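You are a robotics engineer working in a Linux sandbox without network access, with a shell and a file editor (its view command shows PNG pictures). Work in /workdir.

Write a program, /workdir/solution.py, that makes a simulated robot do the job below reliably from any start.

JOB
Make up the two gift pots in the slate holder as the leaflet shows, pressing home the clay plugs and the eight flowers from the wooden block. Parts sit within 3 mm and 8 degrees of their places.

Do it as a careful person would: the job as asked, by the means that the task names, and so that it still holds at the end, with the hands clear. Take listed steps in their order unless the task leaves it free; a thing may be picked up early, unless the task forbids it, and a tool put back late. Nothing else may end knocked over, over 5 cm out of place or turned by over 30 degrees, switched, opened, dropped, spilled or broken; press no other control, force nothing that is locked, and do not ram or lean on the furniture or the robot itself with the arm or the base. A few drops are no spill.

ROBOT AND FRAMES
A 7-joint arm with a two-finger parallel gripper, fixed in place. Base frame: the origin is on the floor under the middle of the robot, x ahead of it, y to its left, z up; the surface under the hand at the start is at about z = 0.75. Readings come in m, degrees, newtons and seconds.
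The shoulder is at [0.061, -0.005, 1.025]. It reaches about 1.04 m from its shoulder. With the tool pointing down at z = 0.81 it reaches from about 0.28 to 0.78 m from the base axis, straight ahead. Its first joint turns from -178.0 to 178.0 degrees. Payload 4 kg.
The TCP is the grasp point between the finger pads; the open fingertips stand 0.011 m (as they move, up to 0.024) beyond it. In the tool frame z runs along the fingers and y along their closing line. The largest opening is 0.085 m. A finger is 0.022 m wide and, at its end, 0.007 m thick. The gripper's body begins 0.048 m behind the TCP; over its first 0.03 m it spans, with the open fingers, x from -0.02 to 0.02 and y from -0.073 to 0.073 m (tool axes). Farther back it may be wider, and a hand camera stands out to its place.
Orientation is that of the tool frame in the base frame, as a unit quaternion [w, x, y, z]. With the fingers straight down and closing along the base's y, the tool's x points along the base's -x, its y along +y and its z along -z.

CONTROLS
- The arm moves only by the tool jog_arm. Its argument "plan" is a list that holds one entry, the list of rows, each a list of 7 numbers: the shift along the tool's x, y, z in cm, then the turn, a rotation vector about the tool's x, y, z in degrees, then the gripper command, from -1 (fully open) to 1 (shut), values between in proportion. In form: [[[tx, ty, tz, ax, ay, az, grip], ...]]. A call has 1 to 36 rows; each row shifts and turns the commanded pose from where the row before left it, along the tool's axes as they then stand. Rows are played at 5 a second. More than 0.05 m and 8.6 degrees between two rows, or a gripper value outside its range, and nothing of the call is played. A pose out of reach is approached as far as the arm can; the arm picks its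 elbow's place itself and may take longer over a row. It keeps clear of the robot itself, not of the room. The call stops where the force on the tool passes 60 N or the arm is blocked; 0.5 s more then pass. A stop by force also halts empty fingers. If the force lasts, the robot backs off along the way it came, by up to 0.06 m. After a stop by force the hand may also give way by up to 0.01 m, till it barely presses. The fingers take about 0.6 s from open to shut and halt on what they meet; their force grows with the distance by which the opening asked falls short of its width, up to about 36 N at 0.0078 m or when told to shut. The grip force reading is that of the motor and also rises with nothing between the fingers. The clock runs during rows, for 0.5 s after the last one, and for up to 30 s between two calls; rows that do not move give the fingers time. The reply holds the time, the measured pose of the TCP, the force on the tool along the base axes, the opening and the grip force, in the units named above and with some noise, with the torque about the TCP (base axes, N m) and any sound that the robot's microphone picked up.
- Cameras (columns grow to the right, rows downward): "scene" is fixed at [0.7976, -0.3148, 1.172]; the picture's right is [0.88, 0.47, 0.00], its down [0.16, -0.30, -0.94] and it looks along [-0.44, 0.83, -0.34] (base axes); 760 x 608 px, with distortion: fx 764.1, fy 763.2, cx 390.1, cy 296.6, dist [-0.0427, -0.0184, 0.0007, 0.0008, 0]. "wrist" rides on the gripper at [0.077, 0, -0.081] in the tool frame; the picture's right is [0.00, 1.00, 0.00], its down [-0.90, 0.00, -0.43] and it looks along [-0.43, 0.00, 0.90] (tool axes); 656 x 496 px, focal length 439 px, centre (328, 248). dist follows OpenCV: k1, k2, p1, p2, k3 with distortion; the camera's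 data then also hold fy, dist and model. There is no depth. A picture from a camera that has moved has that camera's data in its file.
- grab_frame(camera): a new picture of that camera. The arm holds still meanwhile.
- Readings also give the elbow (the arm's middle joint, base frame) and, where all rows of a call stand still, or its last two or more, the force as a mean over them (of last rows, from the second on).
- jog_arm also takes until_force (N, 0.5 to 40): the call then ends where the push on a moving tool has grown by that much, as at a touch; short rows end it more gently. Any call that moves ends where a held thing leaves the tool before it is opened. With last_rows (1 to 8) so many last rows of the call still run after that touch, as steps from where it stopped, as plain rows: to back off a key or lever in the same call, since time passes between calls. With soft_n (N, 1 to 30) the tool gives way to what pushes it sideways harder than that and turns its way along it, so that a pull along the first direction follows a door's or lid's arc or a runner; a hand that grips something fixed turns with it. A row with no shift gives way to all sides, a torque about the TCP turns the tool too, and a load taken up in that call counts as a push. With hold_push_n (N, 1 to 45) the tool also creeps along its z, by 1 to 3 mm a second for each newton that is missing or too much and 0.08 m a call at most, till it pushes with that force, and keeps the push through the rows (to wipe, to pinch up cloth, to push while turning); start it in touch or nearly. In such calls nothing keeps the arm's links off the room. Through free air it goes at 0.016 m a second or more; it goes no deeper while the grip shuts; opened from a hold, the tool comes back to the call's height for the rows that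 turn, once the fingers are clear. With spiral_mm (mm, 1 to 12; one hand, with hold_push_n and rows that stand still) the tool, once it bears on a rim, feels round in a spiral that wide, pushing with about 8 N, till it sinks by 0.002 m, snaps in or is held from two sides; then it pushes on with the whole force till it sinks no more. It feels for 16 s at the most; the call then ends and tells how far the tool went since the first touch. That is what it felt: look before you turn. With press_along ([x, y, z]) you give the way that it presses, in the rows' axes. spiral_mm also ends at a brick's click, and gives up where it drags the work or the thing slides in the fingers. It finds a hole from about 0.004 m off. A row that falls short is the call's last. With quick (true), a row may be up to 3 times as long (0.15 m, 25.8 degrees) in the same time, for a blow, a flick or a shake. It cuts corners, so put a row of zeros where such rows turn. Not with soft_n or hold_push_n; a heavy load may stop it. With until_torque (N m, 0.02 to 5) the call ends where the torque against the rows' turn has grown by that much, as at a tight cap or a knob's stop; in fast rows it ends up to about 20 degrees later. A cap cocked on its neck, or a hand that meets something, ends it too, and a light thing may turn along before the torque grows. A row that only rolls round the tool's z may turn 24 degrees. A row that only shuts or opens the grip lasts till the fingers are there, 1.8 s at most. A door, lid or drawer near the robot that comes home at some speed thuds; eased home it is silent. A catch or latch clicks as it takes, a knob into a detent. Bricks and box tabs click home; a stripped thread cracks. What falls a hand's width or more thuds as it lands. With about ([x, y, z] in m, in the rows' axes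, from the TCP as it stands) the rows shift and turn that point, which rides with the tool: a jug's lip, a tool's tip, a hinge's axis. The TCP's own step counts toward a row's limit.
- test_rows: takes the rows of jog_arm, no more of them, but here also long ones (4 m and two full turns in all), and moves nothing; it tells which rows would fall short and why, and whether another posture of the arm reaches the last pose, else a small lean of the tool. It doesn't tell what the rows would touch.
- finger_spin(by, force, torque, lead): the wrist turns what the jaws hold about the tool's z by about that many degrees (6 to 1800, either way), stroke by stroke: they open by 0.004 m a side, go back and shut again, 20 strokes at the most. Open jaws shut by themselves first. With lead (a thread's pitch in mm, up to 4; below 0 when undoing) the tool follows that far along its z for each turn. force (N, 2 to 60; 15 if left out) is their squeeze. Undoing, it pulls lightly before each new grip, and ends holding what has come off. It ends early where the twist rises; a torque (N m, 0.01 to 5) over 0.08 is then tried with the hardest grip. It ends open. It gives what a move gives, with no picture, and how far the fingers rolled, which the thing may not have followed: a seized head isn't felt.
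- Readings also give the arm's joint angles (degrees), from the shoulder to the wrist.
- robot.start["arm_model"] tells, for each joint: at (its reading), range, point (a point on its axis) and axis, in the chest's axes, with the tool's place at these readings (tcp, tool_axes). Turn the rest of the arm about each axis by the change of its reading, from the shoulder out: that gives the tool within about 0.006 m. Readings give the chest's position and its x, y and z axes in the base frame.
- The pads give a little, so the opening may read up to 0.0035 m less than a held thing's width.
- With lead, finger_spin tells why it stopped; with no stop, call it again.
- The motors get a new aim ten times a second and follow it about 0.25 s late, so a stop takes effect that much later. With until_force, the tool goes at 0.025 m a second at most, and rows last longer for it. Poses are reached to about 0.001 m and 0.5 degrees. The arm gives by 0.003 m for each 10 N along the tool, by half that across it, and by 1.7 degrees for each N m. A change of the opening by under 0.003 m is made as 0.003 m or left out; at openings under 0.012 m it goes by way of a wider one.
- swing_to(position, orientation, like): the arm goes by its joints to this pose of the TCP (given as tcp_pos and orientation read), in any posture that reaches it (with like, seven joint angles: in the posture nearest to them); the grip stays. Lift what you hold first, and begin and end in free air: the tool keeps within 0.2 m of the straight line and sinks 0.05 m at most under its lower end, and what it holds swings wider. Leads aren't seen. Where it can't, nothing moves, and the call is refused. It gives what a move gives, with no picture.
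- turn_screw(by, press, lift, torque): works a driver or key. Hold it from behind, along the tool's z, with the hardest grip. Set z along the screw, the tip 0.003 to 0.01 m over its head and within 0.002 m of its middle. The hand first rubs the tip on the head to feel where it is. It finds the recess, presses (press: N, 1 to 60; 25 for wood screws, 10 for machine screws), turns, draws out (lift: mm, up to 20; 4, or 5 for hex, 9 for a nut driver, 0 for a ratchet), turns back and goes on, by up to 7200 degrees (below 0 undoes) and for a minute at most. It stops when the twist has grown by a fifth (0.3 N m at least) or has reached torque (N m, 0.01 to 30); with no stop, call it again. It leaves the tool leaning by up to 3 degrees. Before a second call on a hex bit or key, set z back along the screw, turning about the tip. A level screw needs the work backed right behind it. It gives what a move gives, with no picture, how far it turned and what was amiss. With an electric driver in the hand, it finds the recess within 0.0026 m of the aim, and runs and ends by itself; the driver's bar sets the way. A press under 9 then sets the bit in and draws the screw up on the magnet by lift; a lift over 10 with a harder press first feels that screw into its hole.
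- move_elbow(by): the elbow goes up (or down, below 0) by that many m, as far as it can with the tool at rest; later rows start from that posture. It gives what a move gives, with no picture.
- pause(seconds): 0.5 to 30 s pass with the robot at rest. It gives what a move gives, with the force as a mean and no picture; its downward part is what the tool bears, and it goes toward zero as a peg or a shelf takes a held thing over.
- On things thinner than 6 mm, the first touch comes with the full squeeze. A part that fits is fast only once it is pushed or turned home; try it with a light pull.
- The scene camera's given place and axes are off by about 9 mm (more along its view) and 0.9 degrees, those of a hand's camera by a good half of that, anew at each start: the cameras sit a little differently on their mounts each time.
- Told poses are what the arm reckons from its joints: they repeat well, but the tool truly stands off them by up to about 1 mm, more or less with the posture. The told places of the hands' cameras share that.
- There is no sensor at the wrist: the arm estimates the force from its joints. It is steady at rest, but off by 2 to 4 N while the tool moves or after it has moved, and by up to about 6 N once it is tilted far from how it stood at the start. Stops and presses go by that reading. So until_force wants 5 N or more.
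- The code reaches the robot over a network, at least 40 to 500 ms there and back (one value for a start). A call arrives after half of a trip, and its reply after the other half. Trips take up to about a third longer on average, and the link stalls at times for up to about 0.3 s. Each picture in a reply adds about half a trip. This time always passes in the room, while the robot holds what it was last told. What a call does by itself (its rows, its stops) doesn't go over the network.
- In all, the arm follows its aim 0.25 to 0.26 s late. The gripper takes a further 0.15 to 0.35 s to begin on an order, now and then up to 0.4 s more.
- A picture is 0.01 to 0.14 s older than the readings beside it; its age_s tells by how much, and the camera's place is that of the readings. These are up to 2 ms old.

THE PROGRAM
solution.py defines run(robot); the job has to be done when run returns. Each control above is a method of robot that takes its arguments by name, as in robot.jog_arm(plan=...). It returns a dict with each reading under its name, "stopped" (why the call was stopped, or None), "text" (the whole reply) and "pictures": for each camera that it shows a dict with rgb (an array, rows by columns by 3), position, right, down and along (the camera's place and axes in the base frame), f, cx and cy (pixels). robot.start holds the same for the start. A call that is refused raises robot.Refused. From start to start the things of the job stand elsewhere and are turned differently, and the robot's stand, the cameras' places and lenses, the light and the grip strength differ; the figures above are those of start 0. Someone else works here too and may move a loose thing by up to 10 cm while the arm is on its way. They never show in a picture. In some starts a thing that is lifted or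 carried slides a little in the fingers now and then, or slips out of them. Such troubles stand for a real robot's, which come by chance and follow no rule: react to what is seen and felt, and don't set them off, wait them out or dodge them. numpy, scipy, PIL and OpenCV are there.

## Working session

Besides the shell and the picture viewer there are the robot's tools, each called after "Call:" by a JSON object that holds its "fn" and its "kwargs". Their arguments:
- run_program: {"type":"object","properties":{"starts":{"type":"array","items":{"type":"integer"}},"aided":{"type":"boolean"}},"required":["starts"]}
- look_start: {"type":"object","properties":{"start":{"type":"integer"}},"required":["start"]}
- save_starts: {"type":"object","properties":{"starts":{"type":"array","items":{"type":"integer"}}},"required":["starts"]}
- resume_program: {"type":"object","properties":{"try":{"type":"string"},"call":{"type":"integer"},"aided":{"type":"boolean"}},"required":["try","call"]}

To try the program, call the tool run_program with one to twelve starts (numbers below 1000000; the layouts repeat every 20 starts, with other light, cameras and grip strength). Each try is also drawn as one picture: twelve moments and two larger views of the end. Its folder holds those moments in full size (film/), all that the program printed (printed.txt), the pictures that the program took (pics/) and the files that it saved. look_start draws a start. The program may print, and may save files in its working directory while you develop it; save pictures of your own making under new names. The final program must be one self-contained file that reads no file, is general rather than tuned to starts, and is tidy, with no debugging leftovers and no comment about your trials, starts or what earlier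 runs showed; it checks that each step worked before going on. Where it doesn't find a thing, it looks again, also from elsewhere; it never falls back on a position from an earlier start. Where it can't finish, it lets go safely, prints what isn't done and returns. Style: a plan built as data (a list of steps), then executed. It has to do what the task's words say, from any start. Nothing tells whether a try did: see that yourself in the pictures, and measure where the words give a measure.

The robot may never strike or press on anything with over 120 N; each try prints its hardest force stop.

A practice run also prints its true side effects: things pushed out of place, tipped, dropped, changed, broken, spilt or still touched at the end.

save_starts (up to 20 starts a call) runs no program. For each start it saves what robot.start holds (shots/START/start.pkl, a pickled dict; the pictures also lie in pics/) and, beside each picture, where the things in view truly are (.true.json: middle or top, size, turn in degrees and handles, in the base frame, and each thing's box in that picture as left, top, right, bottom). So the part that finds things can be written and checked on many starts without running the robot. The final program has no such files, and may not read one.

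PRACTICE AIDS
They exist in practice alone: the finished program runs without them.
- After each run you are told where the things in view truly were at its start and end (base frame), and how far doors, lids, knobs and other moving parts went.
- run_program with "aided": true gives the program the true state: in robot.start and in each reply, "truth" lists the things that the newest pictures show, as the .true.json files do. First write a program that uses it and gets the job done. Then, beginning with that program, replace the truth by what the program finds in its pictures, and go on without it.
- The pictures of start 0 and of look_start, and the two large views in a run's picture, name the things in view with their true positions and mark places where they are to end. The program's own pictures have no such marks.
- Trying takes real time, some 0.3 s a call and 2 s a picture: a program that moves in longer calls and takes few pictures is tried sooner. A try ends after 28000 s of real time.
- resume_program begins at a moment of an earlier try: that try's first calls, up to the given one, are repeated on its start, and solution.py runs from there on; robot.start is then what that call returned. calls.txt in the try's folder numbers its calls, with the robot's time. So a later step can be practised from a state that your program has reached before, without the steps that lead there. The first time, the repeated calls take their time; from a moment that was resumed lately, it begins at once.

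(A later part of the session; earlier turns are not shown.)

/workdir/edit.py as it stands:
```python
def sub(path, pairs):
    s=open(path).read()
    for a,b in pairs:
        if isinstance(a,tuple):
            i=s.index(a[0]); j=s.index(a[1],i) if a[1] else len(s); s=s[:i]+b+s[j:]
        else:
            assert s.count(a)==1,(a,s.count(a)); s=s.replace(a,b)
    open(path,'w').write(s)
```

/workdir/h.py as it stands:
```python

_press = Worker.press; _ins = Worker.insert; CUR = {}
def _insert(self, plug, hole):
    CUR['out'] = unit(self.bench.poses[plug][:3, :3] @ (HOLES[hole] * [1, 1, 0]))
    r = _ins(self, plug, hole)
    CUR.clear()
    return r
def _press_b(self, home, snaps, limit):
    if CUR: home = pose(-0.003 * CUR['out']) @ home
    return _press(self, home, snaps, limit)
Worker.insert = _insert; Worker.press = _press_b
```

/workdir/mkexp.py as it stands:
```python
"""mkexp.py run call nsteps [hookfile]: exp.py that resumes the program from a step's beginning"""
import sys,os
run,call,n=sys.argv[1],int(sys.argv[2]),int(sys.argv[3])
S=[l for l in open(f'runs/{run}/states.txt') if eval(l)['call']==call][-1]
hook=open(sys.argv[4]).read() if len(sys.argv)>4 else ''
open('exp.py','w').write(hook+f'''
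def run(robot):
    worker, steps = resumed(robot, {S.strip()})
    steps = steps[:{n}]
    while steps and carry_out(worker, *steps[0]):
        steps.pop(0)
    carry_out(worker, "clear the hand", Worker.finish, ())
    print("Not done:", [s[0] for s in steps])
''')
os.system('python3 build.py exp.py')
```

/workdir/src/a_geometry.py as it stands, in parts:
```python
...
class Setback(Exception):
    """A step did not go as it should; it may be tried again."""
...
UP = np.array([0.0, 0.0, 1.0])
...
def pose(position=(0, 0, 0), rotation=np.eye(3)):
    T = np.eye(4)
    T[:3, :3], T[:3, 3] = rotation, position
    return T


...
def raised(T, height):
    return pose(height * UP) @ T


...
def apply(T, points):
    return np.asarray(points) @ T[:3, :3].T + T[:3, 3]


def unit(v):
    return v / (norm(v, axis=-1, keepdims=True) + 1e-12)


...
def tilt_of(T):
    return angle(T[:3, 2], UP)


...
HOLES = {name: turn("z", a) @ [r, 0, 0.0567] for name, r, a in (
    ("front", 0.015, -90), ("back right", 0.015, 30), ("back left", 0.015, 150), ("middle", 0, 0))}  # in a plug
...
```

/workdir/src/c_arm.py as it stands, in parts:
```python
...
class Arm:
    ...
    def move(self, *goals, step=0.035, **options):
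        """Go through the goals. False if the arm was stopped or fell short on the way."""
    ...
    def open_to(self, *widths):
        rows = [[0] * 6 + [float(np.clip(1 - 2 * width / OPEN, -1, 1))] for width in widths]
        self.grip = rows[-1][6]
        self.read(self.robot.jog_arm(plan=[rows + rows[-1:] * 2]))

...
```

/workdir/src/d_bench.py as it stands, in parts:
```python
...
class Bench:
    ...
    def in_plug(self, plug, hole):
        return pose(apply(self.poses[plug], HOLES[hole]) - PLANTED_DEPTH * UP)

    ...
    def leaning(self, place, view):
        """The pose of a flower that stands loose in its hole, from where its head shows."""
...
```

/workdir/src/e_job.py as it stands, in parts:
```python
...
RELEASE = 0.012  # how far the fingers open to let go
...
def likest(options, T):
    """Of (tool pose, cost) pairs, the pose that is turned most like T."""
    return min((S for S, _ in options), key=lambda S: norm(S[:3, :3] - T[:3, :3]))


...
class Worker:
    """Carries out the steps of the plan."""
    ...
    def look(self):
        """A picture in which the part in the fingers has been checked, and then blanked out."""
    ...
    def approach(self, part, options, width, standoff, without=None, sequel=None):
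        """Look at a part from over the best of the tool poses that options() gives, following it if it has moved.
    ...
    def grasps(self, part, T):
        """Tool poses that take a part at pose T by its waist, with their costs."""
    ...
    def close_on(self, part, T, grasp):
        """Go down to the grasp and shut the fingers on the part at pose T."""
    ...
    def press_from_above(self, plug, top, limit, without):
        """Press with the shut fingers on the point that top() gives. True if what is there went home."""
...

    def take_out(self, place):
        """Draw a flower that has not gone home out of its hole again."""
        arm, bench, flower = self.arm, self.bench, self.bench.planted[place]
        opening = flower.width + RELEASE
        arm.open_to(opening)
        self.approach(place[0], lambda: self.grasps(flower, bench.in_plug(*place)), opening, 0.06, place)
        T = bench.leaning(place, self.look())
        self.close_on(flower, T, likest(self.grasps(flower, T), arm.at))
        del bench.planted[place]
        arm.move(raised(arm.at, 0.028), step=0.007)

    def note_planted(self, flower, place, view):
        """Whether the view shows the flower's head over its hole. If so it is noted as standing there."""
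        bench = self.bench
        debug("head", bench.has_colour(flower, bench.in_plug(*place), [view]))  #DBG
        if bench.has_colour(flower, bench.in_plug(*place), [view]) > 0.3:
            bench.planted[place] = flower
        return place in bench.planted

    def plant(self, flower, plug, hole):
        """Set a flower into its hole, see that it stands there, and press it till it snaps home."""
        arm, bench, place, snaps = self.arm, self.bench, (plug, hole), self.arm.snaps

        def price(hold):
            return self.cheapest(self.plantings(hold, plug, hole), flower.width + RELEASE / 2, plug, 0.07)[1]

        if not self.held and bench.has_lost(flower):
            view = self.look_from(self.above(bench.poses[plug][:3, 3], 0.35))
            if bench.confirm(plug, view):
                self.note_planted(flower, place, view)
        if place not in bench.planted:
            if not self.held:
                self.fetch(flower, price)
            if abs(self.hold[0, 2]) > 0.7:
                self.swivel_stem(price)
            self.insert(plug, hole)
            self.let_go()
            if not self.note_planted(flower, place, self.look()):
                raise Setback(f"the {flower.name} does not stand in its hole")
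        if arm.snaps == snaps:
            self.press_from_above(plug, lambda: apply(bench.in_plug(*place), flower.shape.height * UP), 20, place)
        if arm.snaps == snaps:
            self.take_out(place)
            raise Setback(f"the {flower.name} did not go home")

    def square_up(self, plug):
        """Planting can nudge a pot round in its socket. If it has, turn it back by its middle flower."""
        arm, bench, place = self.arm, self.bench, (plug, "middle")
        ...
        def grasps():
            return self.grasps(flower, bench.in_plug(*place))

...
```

```bash
cd /workdir && grep -v "direct\|fit " runs/036_start101/debug.txt | cut -c1-150; python3 end_check.py 036
```

```text
0   jog 496 [298.  305.  958.3] F [-0.5 0.1 -1.8] w 0 g 34.3 J3 5.4 J7 10.3
263 ===== statice into the brown plug, back left
264   jog 497 [298.  305.  958.3] F [-0.5 0.1 -1.9] w 0 g 33.5 J3 5.4 J7 10.3
264 choose [0.3005 0.3072 0.9093] roll 8.05 lean 0.000115 gap 0.0118 cost 0.0818
265   jog 499 [300.3 307.2 969.6] F [-0.2 1 -0.9] w 0 g 33.4 J3 5.3 J7 9.8
267   jog 501 [302.6 309.8 919.4] F [0.8 0.3 0.6] w 0 g 33.1 J3 4.5 J7 10.8
268   jog 502 [303.1 311.2 908.3] F [-1 -1.5 4.4] w 0 g 31.7 J3 4.6 J7 10.1
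269   jog 504 [302.8 310.8 908.1] F [-1 -0.2 7] w 0 g 31.4 J3 4.6 J7 9.8
270   jog 505 [303.1 310.9 908. ] F [-0.4 -0.4 8.4] w 0 g 32.1 J3 4.5 J7 10.2
271   jog 506 [303.2 310.8 907.9] F [-0.9 -0.5 11.1] w 0 g 31.3 J3 4.2 J7 11.2
272   jog 507 [302.8 311.1 907.8] F [-0.4 -1.1 13.6] w 0 g 31.1 J3 4.7 J7 9.5
273   jog 509 [302.1 310.8 907.6] F [0 0.6 16.2] w 0 g 32.3 J3 4.3 J7 10.4
274   jog 510 [303.  310.5 907.5] F [-1 0.6 19.8] w 0 g 32 J3 4.2 J7 11
275   jog 511 [303.2 310.7 907.4] F [-2.3 0.9 22.1] w 0 g 32 J3 4.4 J7 10.2
276   jog 512 [302.2 308.1 958.7] F [1.2 -1.4 -0.8] w 0 g 33.6 J3 6.7 J7 10.3
277   jog 514 [302.2 308.  958.7] F [1.3 -1.4 -0.8] w 26.9 g 0.1 J3 6.7 J7 10.3
277 choose [0.3028 0.3105 0.8919] roll -82 lean 0.000115 gap 0.0123 cost 0.86
278   jog 519 [302.2 310.9 951.3] F [0.5 0.1 0.8] w 26.9 g 0 J3 22.3 J7 -73.7
280 leaning [0.5 0.5 0. ]
281   jog 520 [305.  309.8 941.5] F [1.2 -1.2 -0.6] w 26.9 g 0 J3 22 J7 -72.4
282   jog 524 [304.7 309.8 891.7] F [0.9 -0.7 0.9] w 26.9 g 0 J3 22.7 J7 -70.3
283   jog 526 [304.6 309.7 892. ] F [0.8 -0.8 0.8] w 14.9 g 19.3 J3 22.8 J7 -70.3
284   jog 528 [304.9 310.  920.4] F [2.3 -0.8 -2.7] w 14.9 g 18.5 J3 23.4 J7 -71.8
284 SETBACK the statice sprig did not go home
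285   jog 529 [304.8 309.4 949.8] F [-0.4 -0.2 -2.1] w 14.9 g 19.2 J3 23.8 J7 -73.2
285 ===== statice into the brown plug, back left
285 choose [0.3052 0.3096 0.892 ] roll -80.1 lean 0.000115 gap 0.00877 cost 1.24
285 choose [0.2552 0.4096 1.    ] roll -93 lean 0.000115 gap 0.0899 cost 1.08
286   jog 532 [ 254.8  409.3 1000.4] F [0.1 -1.3 -1.3] w 14.9 g 19.3 J3 20 J7 -85.7
287 hold statice sprig [-1 0.8 75] change [0 0 0] 0.000115 truth in hand [-1 -0.1 40.4] mine [-0.7 0.4 41] tilt 1
287 tip [327.9 249.1] [ -4.5 -46.3] gain 2.67 level 0.0912
287 hold statice sprig [17.9 -0.8 72.1] change [18.9 -1.6 -2.8] 18.4 truth in hand [-1 -0.1 40.4] mine [7.5 -0.3 39.7] tilt 1
287 choose [0.3066 0.308  0.8913] roll -79.7 lean 16.2 gap 0.0104 cost 0.825
288   jog 535 [307.6 308.7 951. ] F [0.5 -0.7 -0.1] w 14.9 g 18.6 J3 21.1 J7 -52
289 hold statice sprig [17.9 -0.8 72.1] change [0 0 0] 0.000115 truth in hand [-1.6 0.5 40] mine [7.5 -0.3 39.7] tilt 17
289 choose [0.2817 0.371  1.1329] roll -74.1 lean 25 gap 0.228 cost 0.397
290   jog 539 [ 282.2  370.6 1132.5] F [-0.3 0.3 -2.3] w 14.9 g 18.7 J3 9.3 J7 -90.7
291 hold statice sprig [17.9 -0.8 72.1] change [0 0 0] 0.000115 truth in hand [-2.8 -0.2 40] mine [7.5 -0.3 39.7] tilt 22
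291 find slate holder [0.328 0.323 0.32]
291 choose [0.3112 0.3951 1.1329] roll -72.6 lean 25 gap 0.228 cost 0.371
292   jog 542 [ 311.1  395.4 1133.5] F [-0.6 -1.5 -2.8] w 14.9 g 19 J3 10.1 J7 -86.7
293 hold statice sprig [17.9 -0.8 72.1] change [0 0 0] 0.000115 truth in hand [-3.2 -0.4 40.9] mine [7.5 -0.3 39.7] tilt 21
293 find slate holder [0.399 0.334 0.293]
293 choose [0.4213 0.5112 1.1329] roll -69.7 lean 25 gap 0.218 cost 0.363
294   jog 546 [ 420.8  511.8 1133.1] F [-0.8 -2.6 -1.4] w 14.9 g 18.5 J3 10.9 J7 -73
295 hold statice sprig [17.9 -0.8 72.1] change [0 0 0] 0.000115 truth in hand [-2.9 0.1 40.7] mine [7.5 -0.3 39.7] tilt 21
295 find slate holder [0.684 0.376 0.318]
295 choose [0.3084 0.3086 0.8926] roll -79.7 lean 16.2 gap 0.0104 cost 0.806
296   jog 551 [307.4 308.6 952.8] F [-0.4 -0.1 -2] w 14.9 g 18.8 J3 3 J7 -59.7
297 hold statice sprig [17.9 -0.8 72.1] change [0 0 0] 0.000115 truth in hand [-3 -0.1 40.2] mine [7.5 -0.3 39.7] tilt 20
297 choose [0.2836 0.3534 1.1329] roll -42.7 lean 25 gap 0.23 cost 0.399
298   jog 556 [ 283.9  353.8 1133. ] F [0.1 -0.2 -3.5] w 14.9 g 18.6 J3 -7.6 J7 -62.8
299 hold statice sprig [17.9 -0.8 72.1] change [0 0 0] 0.000115 truth in hand [-2.7 0.5 40.6] mine [7.5 -0.3 39.7] tilt 20
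299 find slate holder [0.434 0.237 0.219]
299 choose [0.3112 0.3769 1.1329] roll -41.3 lean 25 gap 0.226 cost 0.214
300   jog 559 [ 311.6  376.9 1132.8] F [1.1 -1.6 -3.7] w 14.9 g 18.7 J3 -6.7 J7 -60
301 hold statice sprig [17.9 -0.8 72.1] change [0 0 0] 0.000115 truth in hand [-2.5 -0.1 40.6] mine [7.5 -0.3 39.7] tilt 21
301 find slate holder [0.344 0.237 0.218]
301 choose [0.4213 0.493  1.1329] roll -38.8 lean 25 gap 0.243 cost 0.205
302   jog 563 [ 422.2  491.8 1133.3] F [2.6 -0.5 -2.1] w 14.9 g 19.1 J3 -1.3 J7 -50
303 hold statice sprig [17.9 -0.8 72.1] change [0 0 0] 0.000115 truth in hand [-3.5 0.4 40.7] mine [7.5 -0.3 39.7] tilt 20
303 find slate holder [0.271 0.264 0.262]
303 choose [0.4696 0.2346 1.1329] roll -29.8 lean 25 gap 0.268 cost 0.194
304   jog 567 [ 469.6  235.5 1132.7] F [1.5 -0.1 -1.8] w 14.9 g 18.9 J3 5.1 J7 -43.2
305 hold statice sprig [17.9 -0.8 72.1] change [0 0 0] 0.000115 truth in hand [-3.7 0.6 39.8] mine [7.5 -0.3 39.7] tilt 20
305 find slate holder [0.339 0.328 0.313]
305 choose [0.1607 0.5138 1.1329] roll -18.9 lean 25 gap 0.257 cost 0.148
306   jog 572 [ 161.3  514.8 1132.7] F [3.2 -2.4 -2.4] w 14.9 g 18.2 J3 -20.5 J7 -32.9
307 hold statice sprig [17.9 -0.8 72.1] change [0 0 0] 0.000115 truth in hand [-3.7 -0.3 41] mine [7.5 -0.3 39.7] tilt 20
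307 find slate holder [0.733 0.512 0.387]
307 choose [0.3074 0.3081 0.8916] roll -79.4 lean 16.2 gap 0.0104 cost 1.05
308   jog 579 [306.8 307.5 951.6] F [0.4 0.3 -0.7] w 14.9 g 18.7 J3 1.2 J7 -60.1
309 hold statice sprig [17.9 -0.8 72.1] change [0 0 0] 0.000115 truth in hand [-3.4 -0.1 40.1] mine [7.5 -0.3 39.7] tilt 21
309 choose [0.2823 0.3712 1.1329] roll -74.1 lean 25 gap 0.228 cost 0.398
310   jog 583 [ 282.5  370.5 1133.1] F [2.3 -2.5 -1.4] w 14.9 g 18.9 J3 -3.9 J7 -93.6
311 hold statice sprig [17.9 -0.8 72.1] change [0 0 0] 0.000115 truth in hand [-4.1 0.2 40] mine [7.5 -0.3 39.7] tilt 18
311 find slate holder [0.339 0.339 0.333]
311 choose [0.3112 0.3951 1.1329] roll -72.6 lean 25 gap 0.228 cost 0.371
312   jog 586 [ 311.1  394.8 1133.1] F [-0.5 -2.4 -2.6] w 14.9 g 19.2 J3 -3.1 J7 -90.2
313 hold statice sprig [17.9 -0.8 72.1] change [0 0 0] 0.000115 truth in hand [-4.3 -0.5 40.1] mine [7.5 -0.3 39.7] tilt 18
313 find slate holder [0.416 0.338 0.29]
313 choose [0.4213 0.5112 1.1329] roll -69.7 lean 25 gap 0.218 cost 0.361
314   jog 591 [ 421.7  511.5 1132.9] F [-0.5 -2.1 -3.6] w 14.9 g 18.9 J3 -0.4 J7 -76
315 hold statice sprig [17.9 -0.8 72.1] change [0 0 0] 0.000115 truth in hand [-3.9 -0.3 40.1] mine [7.5 -0.3 39.7] tilt 18
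315 find slate holder [0.674 0.382 0.298]
315 choose [0.3086 0.3082 0.8924] roll -79.6 lean 16.2 gap 0.0104 cost 0.804
316   jog 595 [307.6 308.6 952.3] F [0.7 0.9 -3.5] w 14.9 g 19.5 J3 -9.3 J7 -63.7
317 hold statice sprig [17.9 -0.8 72.1] change [0 0 0] 0.000115 truth in hand [-4.2 -0.5 40.2] mine [7.5 -0.3 39.7] tilt 24
317 choose [0.2838 0.3713 1.1329] roll -73.9 lean 25 gap 0.227 cost 0.398
318   jog 599 [ 284.6  370.6 1132.7] F [0.4 -0.8 -2.7] w 14.9 g 18.3 J3 -13.3 J7 -95.8
319 hold statice sprig [17.9 -0.8 72.1] change [0 0 0] 0.000115 truth in hand [-4.8 0.3 40.5] mine [7.5 -0.3 39.7] tilt 17
319 find slate holder [0.355 0.336 0.326]
319 choose [0.3203 0.3611 1.1329] roll -9.22 lean 25 gap 0.229 cost 0.369
320   jog 604 [ 320.4  361.1 1132.9] F [2.3 -2.6 -2.2] w 14.9 g 18.9 J3 -11.5 J7 -15.3
321 hold statice sprig [17.9 -0.8 72.1] change [0 0 0] 0.000115 truth in hand [-5.3 -0.3 40.5] mine [7.5 -0.3 39.7] tilt 17
321 find slate holder [0.273 0.263 0.224]
321 choose [0.4304 0.4772 1.1329] roll -7.18 lean 25 gap 0.249 cost 0.0465
322   jog 608 [ 429.9  477.4 1132.5] F [1.5 -0.4 -2.4] w 14.9 g 18.4 J3 -10.4 J7 -13.5
323 hold statice sprig [17.9 -0.8 72.1] change [0 0 0] 0.000115 truth in hand [-4.8 0.6 40.2] mine [7.5 -0.3 39.7] tilt 17
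323 find slate holder [0.353 0.352 0.268]
323 choose [0.4743 0.217  1.1329] roll 2.36 lean 25 gap 0.261 cost 0.0604
324   jog 613 [ 475.5  217.  1133.2] F [1.4 -0.7 -1.4] w 14.9 g 18.1 J3 -2.6 J7 4.3
325 hold statice sprig [17.9 -0.8 72.1] change [0 0 0] 0.000115 truth in hand [19.6 -0.2 42.2] mine [7.5 -0.3 39.7] tilt 19
325 find slate holder [0.725 0.523 0.458]
325 SETBACK the brown plug does not stay in sight
326   jog 615 [ 475.5  217.  1133.3] F [1.4 -0.7 -1.4] w 14.9 g 19.1 J3 -2.6 J7 4.3
326 ===== statice into the brown plug, back left
326 choose [0.3076 0.3077 0.8919] roll -79.6 lean 16.2 gap 0.0104 cost 1.17
326 choose [0.4326 0.2827 1.    ] roll -65.7 lean 0.000115 gap 0.125 cost 1.31
327   jog 620 [433.4 283.6 999.9] F [0.7 2 -1.5] w 14.9 g 19 J3 0.5 J7 -65.2
328 hold statice sprig [17.9 -0.8 72.1] change [0 0 0] 0.000115 truth in hand [-5.1 0.2 39.9] mine [7.5 -0.3 39.7] tilt 9
328 tip [323.4 202.7] [ 3. 95.] gain 5.34 level 0.164
328 hold statice sprig [-19.9 0.3 71.7] change [-37.7 1 -0.4] 36.7 truth in hand [-5.1 0.2 39.9] mine [-8.8 0.1 39.6] tilt 9
328 choose [0.3026 0.3102 0.8921] roll -80.4 lean 17.4 gap 0.00822 cost 1.5
329   jog 623 [303.2 310.6 952.2] F [0.2 -1.8 -1.1] w 14.9 g 19.3 J3 -0.6 J7 -105
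330 hold statice sprig [-19.9 0.3 71.7] change [0 0 0] 0.000115 truth in hand [-6 -0.4 40.3] mine [-8.8 0.1 39.6] tilt 8
330 choose [0.2815 0.3617 1.1329] roll -58.5 lean 25 gap 0.228 cost 0.402
331   jog 626 [ 280.9  361.  1133.1] F [-0.1 -2 -2.3] w 14.9 g 18.4 J3 -7.7 J7 -80.7
332 hold statice sprig [-19.9 0.3 71.7] change [0 0 0] 0.000115 truth in hand [-5.6 -0 40.5] mine [-8.8 0.1 39.6] tilt 16
332 find slate holder [0.379 0.27 0.248]
332 choose [0.3112 0.3769 1.1329] roll -41.3 lean 25 gap 0.227 cost 0.294
333   jog 630 [ 311.5  377.5 1133. ] F [1.2 -0.2 -3.1] w 14.9 g 18.5 J3 -7.3 J7 -60.2
334 hold statice sprig [-19.9 0.3 71.7] change [0 0 0] 0.000115 truth in hand [-5.6 -0.3 40.4] mine [-8.8 0.1 39.6] tilt 15
334 find slate holder [0.336 0.252 0.222]
334 choose [0.4213 0.493  1.1329] roll -38.8 lean 25 gap 0.243 cost 0.206
335   jog 634 [ 420.7  493.  1132.7] F [1.2 -1.1 -1.4] w 14.9 g 18 J3 -5.3 J7 -51.1
336 hold statice sprig [-19.9 0.3 71.7] change [0 0 0] 0.000115 truth in hand [-5.8 -0.2 40] mine [-8.8 0.1 39.6] tilt 15
336 find slate holder [0.325 0.313 0.281]
336 choose [0.4696 0.2346 1.1329] roll -29.8 lean 25 gap 0.269 cost 0.193
337   jog 639 [ 468.8  234.3 1131.9] F [1.7 -1 -2.2] w 14.9 g 19.1 J3 1.3 J7 -44.2
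338 hold statice sprig [-19.9 0.3 71.7] change [0 0 0] 0.000115 truth in hand [-5.3 0.4 40.4] mine [-8.8 0.1 39.6] tilt 15
338 find slate holder [0.337 0.329 0.308]
338 choose [0.1607 0.5138 1.1329] roll -18.9 lean 25 gap 0.257 cost 0.15
339   jog 644 [ 160.7  513.9 1132.8] F [3.4 -0.5 -2.9] w 14.9 g 18.8 J3 -20.6 J7 -33.1
340 hold statice sprig [-19.9 0.3 71.7] change [0 0 0] 0.000115 truth in hand [-5.5 0.3 40.2] mine [-8.8 0.1 39.6] tilt 15
340 find slate holder [0.726 0.521 0.397]
340 choose [0.307  0.3083 0.8918] roll 100 lean 17.4 gap 0.0109 cost 1.34
341   jog 650 [307.1 309.  951.8] F [1.6 1.9 -0.3] w 14.9 g 19.3 J3 -53.2 J7 95
342 hold statice sprig [-19.9 0.3 71.7] change [0 0 0] 0.000115 truth in hand [-6.3 0.2 39.7] mine [-8.8 0.1 39.6] tilt 7
342 choose [0.2987 0.3317 1.1329] roll 5.74 lean 25 gap 0.233 cost 0.502
343   jog 656 [ 299.1  331.8 1132.7] F [2.3 -1.9 -1.9] w 14.9 g 18.1 J3 -49.9 J7 18
344 hold statice sprig [-19.9 0.3 71.7] change [0 0 0] 0.000115 truth in hand [-6 0.1 41] mine [-8.8 0.1 39.6] tilt 14
344 find slate holder [0.26 0.252 0.223]
344 choose [0.3276 0.3555 1.1329] roll 6.97 lean 25 gap 0.232 cost 0.0409
345   jog 659 [ 328.1  356.1 1133. ] F [2.3 -2.6 -1.3] w 14.9 g 18.7 J3 -54.4 J7 8.5
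346 hold statice sprig [-19.9 0.3 71.7] change [0 0 0] 0.000115 truth in hand [-5.9 0.1 40.2] mine [-8.8 0.1 39.6] tilt 14
346 find slate holder [0.244 0.231 0.219]
346 choose [0.4377 0.4716 1.1329] roll 8.69 lean 25 gap 0.246 cost 0.0527
347   jog 663 [ 436.7  471.  1132.9] F [1.4 -1.4 -2.3] w 14.9 g 18.7 J3 -46.9 J7 -5.7
348 hold statice sprig [-19.9 0.3 71.7] change [0 0 0] 0.000115 truth in hand [-5.8 0.3 40.2] mine [-8.8 0.1 39.6] tilt 14
348 find slate holder [0.32 0.316 0.311]
348 choose [0.4743 0.217  1.1329] roll 2.36 lean 25 gap 0.263 cost 0.0431
349   jog 667 [ 475.9  217.3 1132.1] F [2.2 -0.1 -1.4] w 14.9 g 19 J3 -42.7 J7 -1
350 hold statice sprig [-19.9 0.3 71.7] change [0 0 0] 0.000115 truth in hand [-5.9 0.2 40.3] mine [-8.8 0.1 39.6] tilt 14
350 find slate holder [0.751 0.527 0.454]
350 choose [0.3072 0.3076 0.8921] roll 100 lean 17.4 gap 0.0109 cost 1.23
351   jog 674 [307.5 308.5 952.7] F [-1 1.5 -1.2] w 14.9 g 19.1 J3 -62.1 J7 88.3
352 hold statice sprig [-19.9 0.3 71.7] change [0 0 0] 0.000115 truth in hand [-7.4 0.1 40.3] mine [-8.8 0.1 39.6] tilt 6
352 choose [0.2992 0.331  1.1329] roll 5.85 lean 25 gap 0.232 cost 0.501
353   jog 679 [ 298.3  330.9 1132.5] F [2.3 -1.2 -1] w 14.9 g 18.5 J3 -60.3 J7 24.4
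354 hold statice sprig [-19.9 0.3 71.7] change [0 0 0] 0.000115 truth in hand [-7 0.2 40.3] mine [-8.8 0.1 39.6] tilt 14
354 find slate holder [0.263 0.233 0.194]
354 choose [0.3276 0.3555 1.1329] roll 6.97 lean 25 gap 0.231 cost 0.0394
355   jog 682 [ 328.   355.  1132.7] F [2.8 -1.3 -1.6] w 14.9 g 19.1 J3 -69.8 J7 6.2
356 hold statice sprig [-19.9 0.3 71.7] change [0 0 0] 0.000115 truth in hand [-6.3 -0.4 39.8] mine [-8.8 0.1 39.6] tilt 14
356 find slate holder [0.265 0.224 0.221]
356 choose [0.4377 0.4716 1.1329] roll 8.69 lean 25 gap 0.245 cost 0.0519
357   jog 686 [ 438.1  471.9 1133.1] F [1.4 -1.7 -2.2] w 14.9 g 19.2 J3 -54.2 J7 -8.9
358 hold statice sprig [-19.9 0.3 71.7] change [0 0 0] 0.000115 truth in hand [-6.8 0.6 40] mine [-8.8 0.1 39.6] tilt 14
358 find slate holder [0.299 0.299 0.297]
358 choose [0.4743 0.217  1.1329] roll 2.36 lean 25 gap 0.262 cost 0.0429
359   jog 691 [ 473.5  216.7 1134.3] F [2.2 0.3 -2.3] w 14.9 g 18.9 J3 -52.9 J7 -3.2
360 hold statice sprig [-19.9 0.3 71.7] change [0 0 0] 0.000115 truth in hand [-6.8 -0 40.2] mine [-8.8 0.1 39.6] tilt 13
360 find slate holder [0.748 0.527 0.459]
360 choose [0.3071 0.3083 0.8922] roll 100 lean 17.4 gap 0.0109 cost 1.23
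361   jog 697 [307.3 309.3 951.9] F [1.3 -0.2 -2.6] w 14.9 g 18.4 J3 -71.8 J7 79.7
362 hold statice sprig [-19.9 0.3 71.7] change [0 0 0] 0.000115 truth in hand [-7.3 0.5 39.6] mine [-8.8 0.1 39.6] tilt 6
362 choose [0.3076 0.3281 1.1329] roll 22 lean 25 gap 0.233 cost 0.499
363   jog 702 [ 307.2  328.2 1132.8] F [2 -0.5 -2] w 14.9 g 19.4 J3 -74.9 J7 48.3
364 hold statice sprig [-19.9 0.3 71.7] change [0 0 0] 0.000115 truth in hand [-7.1 0.1 39.5] mine [-8.8 0.1 39.6] tilt 13
364 find slate holder [0.296 0.295 0.266]
364 choose [0.3276 0.3555 1.1329] roll 6.97 lean 25 gap 0.231 cost 0.111
365   jog 705 [ 328.2  354.8 1133.2] F [1.9 -2.3 -3.1] w 14.9 g 19.1 J3 -87 J7 33.6
366 hold statice sprig [-19.9 0.3 71.7] change [0 0 0] 0.000115 truth in hand [-6.8 0.4 40.1] mine [-8.8 0.1 39.6] tilt 13
< truncated lines 185-295 >
...se [0.3072 0.3071 0.892 ] roll 99.9 lean 18.8 gap 0.0107 cost 0.797
424   jog 834 [307.5 307.  952.6] F [0.8 0.1 0.3] w 14.9 g 18.4 J3 -73.7 J7 80.3
425 hold statice sprig [-21.1 -2.3 71.3] change [0 0 0] 0.000115 truth in hand [-9.5 0.3 39.7] mine [-9.3 -1 39.4] tilt 3
425 choose [0.3258 0.3275 1.1329] roll 54.1 lean 25 gap 0.236 cost 0.5
426   jog 838 [ 326.   326.7 1132.9] F [1.1 -0.8 -2.2] w 14.9 g 18.1 J3 -77.2 J7 53.3
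427 hold statice sprig [-21.1 -2.3 71.3] change [0 0 0] 0.000115 truth in hand [-9 0.2 39.8] mine [-9.3 -1 39.4] tilt 9
427 find slate holder [0.369 0.35 0.326]
427 choose [0.3276 0.3555 1.1329] roll 6.97 lean 25 gap 0.231 cost 0.273
428   jog 842 [ 327.3  356.4 1133.6] F [2 -1.7 -1.5] w 14.9 g 18.7 J3 -67.4 J7 6.1
429 hold statice sprig [-21.1 -2.3 71.3] change [0 0 0] 0.000115 truth in hand [-8.7 0.1 39.7] mine [-9.3 -1 39.4] tilt 9
429 find slate holder [0.232 0.232 0.231]
429 choose [0.4377 0.4716 1.1329] roll 8.69 lean 25 gap 0.245 cost 0.0539
430   jog 846 [ 437.3  471.3 1132. ] F [2.3 -0.2 -0.8] w 14.9 g 19 J3 -51.1 J7 -7.4
431 hold statice sprig [-21.1 -2.3 71.3] change [0 0 0] 0.000115 truth in hand [-8.7 0.5 40.1] mine [-9.3 -1 39.4] tilt 9
431 find slate holder [0.309 0.297 0.294]
431 choose [0.4743 0.217  1.1329] roll 2.36 lean 25 gap 0.262 cost 0.0431
432   jog 851 [ 474.4  216.7 1133.5] F [0.5 1.5 -3] w 14.9 g 19 J3 -48.1 J7 -1.8
433 hold statice sprig [-21.1 -2.3 71.3] change [0 0 0] 0.000115 truth in hand [-8.9 0.1 39.5] mine [-9.3 -1 39.4] tilt 9
433 find slate holder [0.75 0.526 0.456]
433 choose [0.3074 0.3072 0.892 ] roll 100 lean 18.8 gap 0.0107 cost 1.27
434   jog 857 [307.9 307.7 952.2] F [2.2 -1 -1.3] w 14.9 g 18.6 J3 -67.1 J7 86.7
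435 hold statice sprig [-21.1 -2.3 71.3] change [0 0 0] 0.000115 truth in hand [-9.8 0.4 39.2] mine [-9.3 -1 39.4] tilt 4
435 choose [0.2993 0.331  1.1329] roll 5.86 lean 25 gap 0.232 cost 0.499
436   jog 862 [ 299.5  331.7 1132.2] F [2.6 -1.9 -2.5] w 14.9 g 19 J3 -65.1 J7 28.1
437 hold statice sprig [-21.1 -2.3 71.3] change [0 0 0] 0.000115 truth in hand [-9.1 0.2 40.1] mine [-9.3 -1 39.4] tilt 8
437 find slate holder [0.319 0.249 0.244]
437 choose [0.3276 0.3555 1.1329] roll 6.97 lean 25 gap 0.231 cost 0.0401
438   jog 866 [ 327.6  355.3 1133.3] F [0.4 -2.9 -2.8] w 14.9 g 19 J3 -69.9 J7 5.9
439 hold statice sprig [-21.1 -2.3 71.3] change [0 0 0] 0.000115 truth in hand [-9.3 0.4 39] mine [-9.3 -1 39.4] tilt 8
439 find slate holder [0.271 0.25 0.241]
439 choose [0.4377 0.4716 1.1329] roll 8.69 lean 25 gap 0.245 cost 0.0515
440   jog 870 [ 438.   470.7 1132.6] F [1.7 -2.1 -1.4] w 14.9 g 18.8 J3 -54.3 J7 -9.1
441 hold statice sprig [-21.1 -2.3 71.3] change [0 0 0] 0.000115 truth in hand [-9.2 -0.1 39.4] mine [-9.3 -1 39.4] tilt 8
441 find slate holder [0.325 0.314 0.299]
441 choose [0.4743 0.217  1.1329] roll 2.36 lean 25 gap 0.262 cost 0.0425
442   jog 874 [ 475.   217.8 1132.7] F [3.5 -0.9 -2.5] w 14.9 g 19.1 J3 -53.4 J7 -3.4
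443 hold statice sprig [-21.1 -2.3 71.3] change [0 0 0] 0.000115 truth in hand [-9.4 -0.1 39.4] mine [-9.3 -1 39.4] tilt 8
443 find slate holder [0.73 0.512 0.458]
443 choose [0.3072 0.3077 0.892 ] roll 99.9 lean 18.8 gap 0.0107 cost 1.27
444   jog 880 [306.7 307.8 952. ] F [1.7 0.7 -2.1] w 14.9 g 19.1 J3 -73.1 J7 80.9
445 hold statice sprig [-21.1 -2.3 71.3] change [0 0 0] 0.000115 truth in hand [-10 0.6 38.9] mine [-9.3 -1 39.4] tilt 3
445 choose [0.3167 0.3269 1.1329] roll 38.1 lean 25 gap 0.235 cost 0.499
446   jog 884 [ 316.9  326.7 1132.5] F [3.4 0.4 -0.4] w 14.9 g 18.8 J3 -79.4 J7 44.8
447 hold statice sprig [-21.1 -2.3 71.3] change [0 0 0] 0.000115 truth in hand [-9.2 0.1 39.3] mine [-9.3 -1 39.4] tilt 8
447 find slate holder [0.335 0.327 0.283]
447 choose [0.3276 0.3555 1.1329] roll 6.97 lean 25 gap 0.231 cost 0.191
448   jog 888 [ 327.5  355.3 1133.7] F [2 -1.8 -1.5] w 14.9 g 18.6 J3 -66.1 J7 6.9
449 hold statice sprig [-21.1 -2.3 71.3] change [0 0 0] 0.000115 truth in hand [-9.4 0.6 39.4] mine [-9.3 -1 39.4] tilt 8
449 find slate holder [0.244 0.239 0.226]
449 choose [0.4377 0.4716 1.1329] roll 8.69 lean 25 gap 0.245 cost 0.0526
450   jog 892 [ 437.6  472.1 1132.7] F [1.8 -1.4 -2.5] w 14.9 g 19 J3 -50.9 J7 -7.4
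451 hold statice sprig [-21.1 -2.3 71.3] change [0 0 0] 0.000115 truth in hand [-9.5 0.3 39.4] mine [-9.3 -1 39.4] tilt 8
451 find slate holder [0.316 0.307 0.302]
451 choose [0.4743 0.217  1.1329] roll 2.36 lean 25 gap 0.262 cost 0.0425
452   jog 897 [ 475.6  216.9 1133.6] F [1.4 -1.3 -0.7] w 14.9 g 19 J3 -48.4 J7 -2.4
453 hold statice sprig [-21.1 -2.3 71.3] change [0 0 0] 0.000115 truth in hand [-9.6 0.9 39.2] mine [-9.3 -1 39.4] tilt 8
453 find slate holder [0.75 0.521 0.457]
453 choose [0.3074 0.3073 0.8919] roll 100 lean 18.8 gap 0.0107 cost 1.27
454   jog 903 [307.  307.3 952.1] F [1.8 0.5 -2.1] w 14.9 g 19 J3 -66.8 J7 87.2
455 hold statice sprig [-21.1 -2.3 71.3] change [0 0 0] 0.000115 truth in hand [-9.5 0.7 39.2] mine [-9.3 -1 39.4] tilt 3
455 choose [0.2992 0.3312 1.1329] roll 5.84 lean 25 gap 0.232 cost 0.501
456   jog 908 [ 299.4  331.2 1133. ] F [2.1 -1.6 -1.7] w 14.9 g 19.1 J3 -64.8 J7 28.3
457 hold statice sprig [-21.1 -2.3 71.3] change [0 0 0] 0.000115 truth in hand [-9.5 0.7 39.7] mine [-9.3 -1 39.4] tilt 7
457 find slate holder [0.314 0.284 0.277]
457 choose [0.3276 0.3555 1.1329] roll 6.97 lean 25 gap 0.231 cost 0.0389
458   jog 911 [ 328.1  355.8 1133. ] F [3.2 -2.7 -1.1] w 14.9 g 18.4 J3 -71.1 J7 5.1
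459 hold statice sprig [-21.1 -2.3 71.3] change [0 0 0] 0.000115 truth in hand [-10.2 0.3 39.4] mine [-9.3 -1 39.4] tilt 7
459 find slate holder [0.251 0.233 0.228]
459 choose [0.4377 0.4716 1.1329] roll 8.69 lean 25 gap 0.245 cost 0.0525
460   jog 915 [ 437.4  471.4 1132.6] F [3 -1.2 -3] w 14.9 g 18.8 J3 -54.8 J7 -9.1
461 hold statice sprig [-21.1 -2.3 71.3] change [0 0 0] 0.000115 truth in hand [-9.8 -0.1 39.1] mine [-9.3 -1 39.4] tilt 7
461 find slate holder [0.301 0.296 0.295]
461 choose [0.4743 0.217  1.1329] roll 2.36 lean 25 gap 0.262 cost 0.0433
462   jog 920 [ 474.1  217.2 1132.2] F [2.6 -1.6 -1.3] w 14.9 g 19.1 J3 -56.9 J7 -4.5
463 hold statice sprig [-21.1 -2.3 71.3] change [0 0 0] 0.000115 truth in hand [-9.6 0.1 38.8] mine [-9.3 -1 39.4] tilt 7
463 find slate holder [0.731 0.504 0.472]
463 SETBACK the brown plug does not stay in sight
464   jog 922 [ 474.1  217.2 1132.2] F [2.7 -1.5 -1.4] w 14.9 g 19.4 J3 -56.9 J7 -4.5
464 ===== statice into the brown plug, back left
465   jog 923 [ 474.1  217.2 1132.2] F [2.7 -1.5 -1.4] w 14.9 g 18.9 J3 -56.9 J7 -4.5 out of reach, approached as far as the arm can: row 1
465 choose [0.3072 0.3078 0.8922] roll 100 lean 18.8 gap 0.0107 cost 1.27
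465 choose [0.3322 0.4078 1.    ] roll 95.3 lean 0.000115 gap 0.0847 cost 1.46
466   jog 929 [ 331.8  407.1 1000.4] F [1.9 -0.4 -2.2] w 14.9 g 18.8 J3 -68.8 J7 63.5
467 hold statice sprig [-21.1 -2.3 71.3] change [0 0 0] 0.000115 truth in hand [-10.1 0.9 39.4] mine [-9.3 -1 39.4] tilt 18
467 tip [319.7 301.2] [1.1 5.9] gain 2.26 level 0.118
467 hold statice sprig [-23.2 -1.9 70.4] change [-2.1 0.4 -0.8] 2.21 truth in hand [-10.1 0.9 39.4] mine [-10.3 -0.8 39] tilt 18
467 choose [0.3077 0.3076 0.892 ] roll 100 lean 20.9 gap 0.0105 cost 0.848
468   jog 932 [308.1 307.9 952.1] F [0.7 0 -0.1] w 14.9 g 18.7 J3 -81.3 J7 74.6
469 hold statice sprig [-23.2 -1.9 70.4] change [0 0 0] 0.000115 truth in hand [-10.4 0.1 39] mine [-10.3 -0.8 39] tilt 4
469 choose [0.299  0.3317 1.1329] roll 5.77 lean 25 gap 0.232 cost 0.5
470   jog 937 [ 299.4  331.2 1133.4] F [1.2 -2.8 -2.7] w 14.9 g 18.7 J3 -118 J7 4.1
471 hold statice sprig [-23.2 -1.9 70.4] change [0 0 0] 0.000115 truth in hand [-9.7 -0.3 38.9] mine [-10.3 -0.8 39] tilt 7
471 find slate holder [0.265 0.264 0.233]
471 choose [0.3276 0.3555 1.1329] roll 6.97 lean 25 gap 0.231 cost 0.0385
472   jog 940 [ 327.5  355.3 1132.2] F [1.9 -2.9 -0.8] w 14.9 g 18.5 J3 -107 J7 21.4
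473 hold statice sprig [-23.2 -1.9 70.4] change [0 0 0] 0.000115 truth in hand [-9.3 0.5 38.9] mine [-10.3 -0.8 39] tilt 7
473 find slate holder [0.282 0.265 0.237]
473 choose [0.4377 0.4716 1.1329] roll 8.69 lean 25 gap 0.245 cost 0.0527
474   jog 945 [ 437.3  471.7 1131.9] F [2.5 -1.9 -1.7] w 14.9 g 19 J3 -139 J7 29.1
475 hold statice sprig [-23.2 -1.9 70.4] change [0 0 0] 0.000115 truth in hand [-10.3 0 39.2] mine [-10.3 -0.8 39] tilt 7
475 find slate holder [0.324 0.309 0.291]
475 choose [0.4743 0.217  1.1329] roll 2.36 lean 25 gap 0.262 cost 0.0425
476   jog 950 [ 475.3  217.  1134. ] F [2.3 -0.9 -1.7] w 14.9 g 18 J3 -124 J7 17
477 hold statice sprig [-23.2 -1.9 70.4] change [0 0 0] 0.000115 truth in hand [-9.7 0.1 39.6] mine [-10.3 -0.8 39] tilt 6
477 find slate holder [0.725 0.536 0.475]
477 choose [0.3079 0.3072 0.8918] roll 100 lean 20.9 gap 0.0105 cost 1.31
478   jog 956 [308.2 307.9 951.4] F [-0.6 0.7 -1.4] w 14.9 g 19.2 J3 -151 J7 139
479 hold statice sprig [-23.2 -1.9 70.4] change [0 0 0] 0.000115 truth in hand [-11.2 0.6 39] mine [-10.3 -0.8 39] tilt 3
479 choose [0.3077 0.3278 1.1329] roll 22.1 lean 25 gap 0.233 cost 0.499
480   jog 960 [ 307.9  327.8 1133.5] F [3.4 -1.4 -3.6] w 14.9 g 18.9 J3 -141 J7 38.6
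481 hold statice sprig [-23.2 -1.9 70.4] change [0 0 0] 0.000115 truth in hand [-10.1 -0.1 38.9] mine [-10.3 -0.8 39] tilt 7
481 find slate holder [0.356 0.325 0.3]
481 choose [0.3276 0.3555 1.1329] roll 6.97 lean 25 gap 0.231 cost 0.112
482   jog 964 [ 327.6  355.5 1132.5] F [2.9 -1.1 -3.7] w 14.9 g 18.8 J3 -142 J7 17.2
483 hold statice sprig [-23.2 -1.9 70.4] change [0 0 0] 0.000115 truth in hand [-10.9 0.2 39.5] mine [-10.3 -0.8 39] tilt 6
483 find slate holder [0.29 0.253 0.222]
483 choose [0.4377 0.4716 1.1329] roll 8.69 lean 25 gap 0.245 cost 0.053
484   jog 968 [ 437.4  472.  1132.9] F [1.1 -2.1 -0.7] w 14.9 g 19.2 J3 -149 J7 25.6
485 hold statice sprig [-23.2 -1.9 70.4] change [0 0 0] 0.000115 truth in hand [-10.5 0.2 39.1] mine [-10.3 -0.8 39] tilt 6
485 find slate holder [0.325 0.314 0.278]
485 choose [0.4743 0.217  1.1329] roll 2.36 lean 25 gap 0.262 cost 0.0426
486   jog 973 [ 474.4  216.6 1132.1] F [1.4 -0.8 -3.2] w 14.9 g 19.4 J3 -133 J7 14.4
487 hold statice sprig [-23.2 -1.9 70.4] change [0 0 0] 0.000115 truth in hand [-10.3 0.5 39.5] mine [-10.3 -0.8 39] tilt 6
487 find slate holder [0.738 0.528 0.465]
487 choose [0.3076 0.307  0.8919] roll 100 lean 20.9 gap 0.0105 cost 1.31
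488   jog 979 [308.2 306.9 951.8] F [1.1 1.4 -1.3] w 14.9 g 18.7 J3 -147 J7 141
489 hold statice sprig [-23.2 -1.9 70.4] change [0 0 0] 0.000115 truth in hand [-11.2 0.4 39.4] mine [-10.3 -0.8 39] tilt 3
489 choose [0.2989 0.331  1.1329] roll 5.82 lean 25 gap 0.232 cost 0.501
490   jog 984 [ 299.9  330.5 1132.6] F [3.3 0.8 -3.7] w 14.9 g 19.3 J3 -143 J7 10.3
491 hold statice sprig [-23.2 -1.9 70.4] change [0 0 0] 0.000115 truth in hand [-9.8 0.3 39.1] mine [-10.3 -0.8 39] tilt 6
491 find slate holder [0.251 0.241 0.229]
491 choose [0.3276 0.3555 1.1329] roll 6.97 lean 25 gap 0.231 cost 0.0404
492   jog 988 [ 327.2  356.  1133. ] F [1.6 -1.4 -1.3] w 14.9 g 18.6 J3 -138 J7 17.9
493 hold statice sprig [-23.2 -1.9 70.4] change [0 0 0] 0.000115 truth in hand [-10.3 0.3 39.3] mine [-10.3 -0.8 39] tilt 6
493 find slate holder [0.228 0.22 0.207]
493 choose [0.4377 0.4716 1.1329] roll 8.69 lean 25 gap 0.245 cost 0.0514
494   jog 992 [ 437.6  471.5 1133.1] F [1.9 -1.2 -2.2] w 14.9 g 18.6 J3 -140 J7 29.1
495 hold statice sprig [-23.2 -1.9 70.4] change [0 0 0] 0.000115 truth in hand [-10.9 0.2 39.1] mine [-10.3 -0.8 39] tilt 6
495 find slate holder [0.317 0.305 0.296]
495 choose [0.4743 0.217  1.1329] roll 2.36 lean 25 gap 0.262 cost 0.0444
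496   jog 996 [ 473.   217.2 1132. ] F [1.8 -1 -2.1] w 14.9 g 18.6 J3 -125 J7 15.2
497 hold statice sprig [-23.2 -1.9 70.4] change [0 0 0] 0.000115 truth in hand [-10.9 0.6 39] mine [-10.3 -0.8 39] tilt 6
497 find slate holder [0.726 0.518 0.473]
497 choose [0.308  0.3071 0.892 ] roll 100 lean 20.9 gap 0.0105 cost 1.31
498   jog 1003 [308.8 307.9 952. ] F [1.2 0.8 -0.8] w 14.9 g 18.5 J3 -150 J7 140
499 hold statice sprig [-23.2 -1.9 70.4] change [0 0 0] 0.000115 truth in hand [-11.6 0.4 38.5] mine [-10.3 -0.8 39] tilt 3
499 choose [0.2993 0.3312 1.1329] roll 5.84 lean 25 gap 0.232 cost 0.5
500   jog 1008 [ 298.9  331.7 1133. ] F [2.6 -2.3 -2.2] w 14.9 g 18.7 J3 -145 J7 10.4
501 hold statice sprig [-23.2 -1.9 70.4] change [0 0 0] 0.000115 truth in hand [-10.7 0.7 39.1] mine [-10.3 -0.8 39] tilt 5
501 find slate holder [0.231 0.222 0.18]
501 choose [0.3276 0.3555 1.1329] roll 6.97 lean 25 gap 0.231 cost 0.0409
502   jog 1011 [ 327.5  355.7 1132.2] F [0.5 -2.7 -2.1] w 14.9 g 19 J3 -141 J7 17.4
503 hold statice sprig [-23.2 -1.9 70.4] change [0 0 0] 0.000115 truth in hand [-11.3 0.3 39.1] mine [-10.3 -0.8 39] tilt 6
503 find slate holder [0.242 0.197 0.193]
503 choose [0.4377 0.4716 1.1329] roll 8.69 lean 25 gap 0.245 cost 0.0522
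504   jog 1015 [ 437.6  471.8 1132.8] F [1.9 -3.4 -2.1] w 14.9 g 19.1 J3 -143 J7 28.1
505 hold statice sprig [-23.2 -1.9 70.4] change [0 0 0] 0.000115 truth in hand [-11.3 0.4 38.7] mine [-10.3 -0.8 39] tilt 5
505 find slate holder [0.332 0.302 0.3]
505 choose [0.4743 0.217  1.1329] roll 2.36 lean 25 gap 0.262 cost 0.044
506   jog 1019 [ 474.4  216.9 1133.2] F [1.2 0 -3.1] w 14.9 g 18.7 J3 -128 J7 15.5
507 hold statice sprig [-23.2 -1.9 70.4] change [0 0 0] 0.000115 truth in hand [-11.1 0.2 39.2] mine [-10.3 -0.8 39] tilt 5
507 find slate holder [0.734 0.524 0.473]
507 SETBACK the brown plug does not stay in sight
508   jog 1022 [ 474.4  216.9 1133.2] F [1.2 0 -3.1] w 14.9 g 18.9 J3 -128 J7 15.5
508 ===== clear the hand
509   jog 1022 [ 474.4  216.9 1133.2] F [1.2 0 -3.1] w 14.9 g 18.3 J3 -128 J7 15.5 out of reach, approached as far as the arm can: row 1
510   jog 1024 [ 474.4  216.9 1133.2] F [1.2 0 -3.2] w 14.9 g 18.8 J3 -128 J7 15.5
510 choose [0.4332 0.3779 0.8292] roll -0.143 lean 22.4 gap 0.0189 cost 1.73
511   jog 1028 [433.6 377.4 908.8] F [1.7 -2.8 -1.9] w 14.9 g 18.7 J3 -146 J7 30.5
512 hold statice sprig [-23.2 -1.9 70.4] change [0 0 0] 0.000115 truth in hand [-11.5 0.6 39.4] mine [-10.3 -0.8 39] tilt 4
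513   jog 1029 [433.8 377.5 894.2] F [0.6 -1 -1.9] w 14.9 g 18.4 J3 -148 J7 33.1
514   jog 1031 [434.1 377.7 882. ] F [4.6 -0.3 -0.5] w 14.9 g 18.8 J3 -151 J7 34 stopped in row 6: the force on the tool changed by as much as was ask
515   jog 1032 [433.6 377.4 881.9] F [3.1 -0.4 0.3] w 27.6 g 0.1 J3 -150 J7 33.6
516   jog 1034 [433.5 377.4 951.9] F [3.5 -2.8 -1.5] w 27.6 g 0 J3 -141 J7 26.5
517   jog 1036 [433.5 377.4 952. ] F [3.6 -2.9 -1.5] w 85.2 g 0.1 J3 -141 J7 26.5
518   jog 1038 [ 432.7  377.  1050.6] F [3.7 -2.2 -1.4] w 85.2 g 0 J3 -136 J7 18.4
518 choose [0.2992 0.3313 1.0529] roll 5.83 lean 25 gap 0.152 cost 0.0606
519   jog 1043 [ 299.6  331.  1052.4] F [2.4 -0.4 -1.9] w 85.2 g 0 J3 -64.9 J7 66.8
036_start101 whi 1.0 | blu 152.6 Z-10 | gre 1.0 +0° | bro 152.6 Z-10 -47° | bun 0.3 | bun 0.9 Z+1 | bun 1.1 | sta 155.4 Z-10 | sta 142.3 Z-10 | sta 129.5 Z-10 | cot 303.9 Z-54 | str 249.0 Z-54 T2
```

```bash
cd /workdir && cat > e.py <<'E'
from edit import sub
sub('src/e_job.py', [
(('''    def take_out(self, place):''', '''    def note_planted('''),
'''    def check_upright(self, place):
        """A flower that is home stands upright. One that leans is drawn out again."""
        arm, bench, flower = self.arm, self.bench, self.bench.planted[place]
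        opening = flower.width + RELEASE
        arm.open_to(opening)
        self.approach(place[0], lambda: self.grasps(flower, bench.in_plug(*place)), opening, 0.06, place)
        T = bench.leaning(place, self.look())
        if tilt_of(T) > 3.5:
            self.close_on(flower, T, likest(self.grasps(flower, T), arm.at))
            del bench.planted[place]
            arm.move(raised(arm.at, 0.028), step=0.007)
            raise Setback(f"the {flower.name} stood askew in its hole")

'''),
('''        if arm.snaps == snaps:
            self.press_from_above(plug, lambda: apply(bench.in_plug(*place), flower.shape.height * UP), 20, place)
        if arm.snaps == snaps:
            self.take_out(place)
            raise Setback(f"the {flower.name} did not go home")
''','''        if arm.snaps == snaps:
            firm = self.press_from_above(plug, lambda: apply(bench.in_plug(*place), flower.shape.height * UP), 20, place)
            if not firm:
                del bench.planted[place]
                raise Setback(f"the {flower.name} did not go home")
        if arm.snaps == snaps:
            self.check_upright(place)
'''),
])
E
python3 e.py && cat > hook_bias.py <<'E'

_press = Worker.press; _ins = Worker.insert; CUR = {}; DONE = set()
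def _insert(self, plug, hole):
    if (plug, hole) not in DONE: CUR['out'] = unit(self.bench.poses[plug][:3, :3] @ (HOLES[hole] * [1, 1, 0]))
    DONE.add((plug, hole))
    try: return _ins(self, plug, hole)
    finally: CUR.clear()
def _press_b(self, home, snaps, limit):
    if CUR: home = pose(BIAS * CUR['out']) @ home
    return _press(self, home, snaps, limit)
Worker.insert = _insert; Worker.press = _press_b
E
sed 's/BIAS/-0.0065/' hook_bias.py > h.py && python3 mkexp.py 032_start101 154 5 h.py
```

```text
1539 lines
```

Call:
{"fn": "resume_program", "kwargs": {"try": "032_start101", "call": 154, "aided": true}}

```text
start 101: the program ran to its end; ended at 569 s after 164 calls; force stops 0; side effects: none; picture: runs/037_start101/film.png
truly, at the start (base frame, m): slate pot holder middle [0.316, 0.362, 0.774], turned -89.0 degrees; white gift pot middle [0.008, 0.662, 0.776], turned -158.0 degrees; blue gift pot middle [0.245, 0.734, 0.786], turned 124.0 degrees; green clay plug middle [0.382, 0.615, 0.788], turned 64.0 degrees; wired bunny tail middle [0.458, 0.255, 0.801], turned -43.0 degrees; wired bunny tail middle [0.536, 0.25, 0.801], turned -43.0 degrees; wired bunny tail middle [0.527, 0.328, 0.801], turned -43.0 degrees; wired cotton boll middle [0.603, 0.322, 0.815], turned -43.0 degrees; brown clay plug middle [0.165, 0.684, 0.788], turned 134.0 degrees; wired statice sprig middle [0.502, 0.214, 0.798], turned -43.0 degrees; wired statice sprig middle [0.493, 0.291, 0.798], turned -43.0 degrees; wired statice sprig middle [0.571, 0.286, 0.798], turned -43.0 degrees; wired straw flower middle [0.56, 0.364, 0.814], turned -44.0 degrees; grey project board middle [0.35, 0.461, 0.754], turned -43.0 degrees; flower block middle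 [0.531, 0.289, 0.771], turned -43.0 degrees
truly, at the end (base frame, m): slate pot holder middle [0.316, 0.362, 0.774], turned -89.0 degrees; white gift pot middle [0.315, 0.415, 0.796], turned 116.0 degrees; blue gift pot middle [0.317, 0.311, 0.796], turned 95.0 degrees; green clay plug middle [0.315, 0.415, 0.802], turned 34.0 degrees; wired bunny tail middle [0.327, 0.402, 0.853], turned 56.0 degrees; wired bunny tail middle [0.3, 0.414, 0.854], turned -6.0 degrees; wired bunny tail middle [0.322, 0.429, 0.854], turned -34.0 degrees; wired cotton boll middle [0.604, 0.324, 0.815], turned -43.0 degrees; brown clay plug middle [0.317, 0.311, 0.802], turned 149.0 degrees; wired statice sprig middle [0.501, 0.214, 0.798], turned -44.0 degrees; wired statice sprig middle [0.491, 0.292, 0.798], turned -44.0 degrees; wired statice sprig middle [0.57, 0.286, 0.798], turned -44.0 degrees; wired straw flower middle [0.559, 0.364, 0.814], turned -44.0 degrees; grey project board middle [0.35, 0.461, 0.754], turned -43.0 degrees; flower block middle [0.531, 0.289, 0.771], turned -44.0 degrees
bunny tail into the green plug, back left: the stem of the bunny tail has missed its hole
bunny tail into the green plug, back left: the bunny tail does not go in
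bunny tail into the green plug, back right: the bunny tail did not go home
bunny tail into the green plug, back right: the bunny tail did not go home
bunny tail into the green plug, back right: the bunny tail did not go home
bunny tail into the green plug, back right: the bunny tail did not go home
bunny tail into the green plug, back right: the bunny tail did not go home
bunny tail into the green plug, back right: the bunny tail did not go home
Not done: ['bunny tail into the green plug, back right', 'statice into the brown plug, front', 'statice into the brown plug, back left', 'statice into the brown plug, back right']
```

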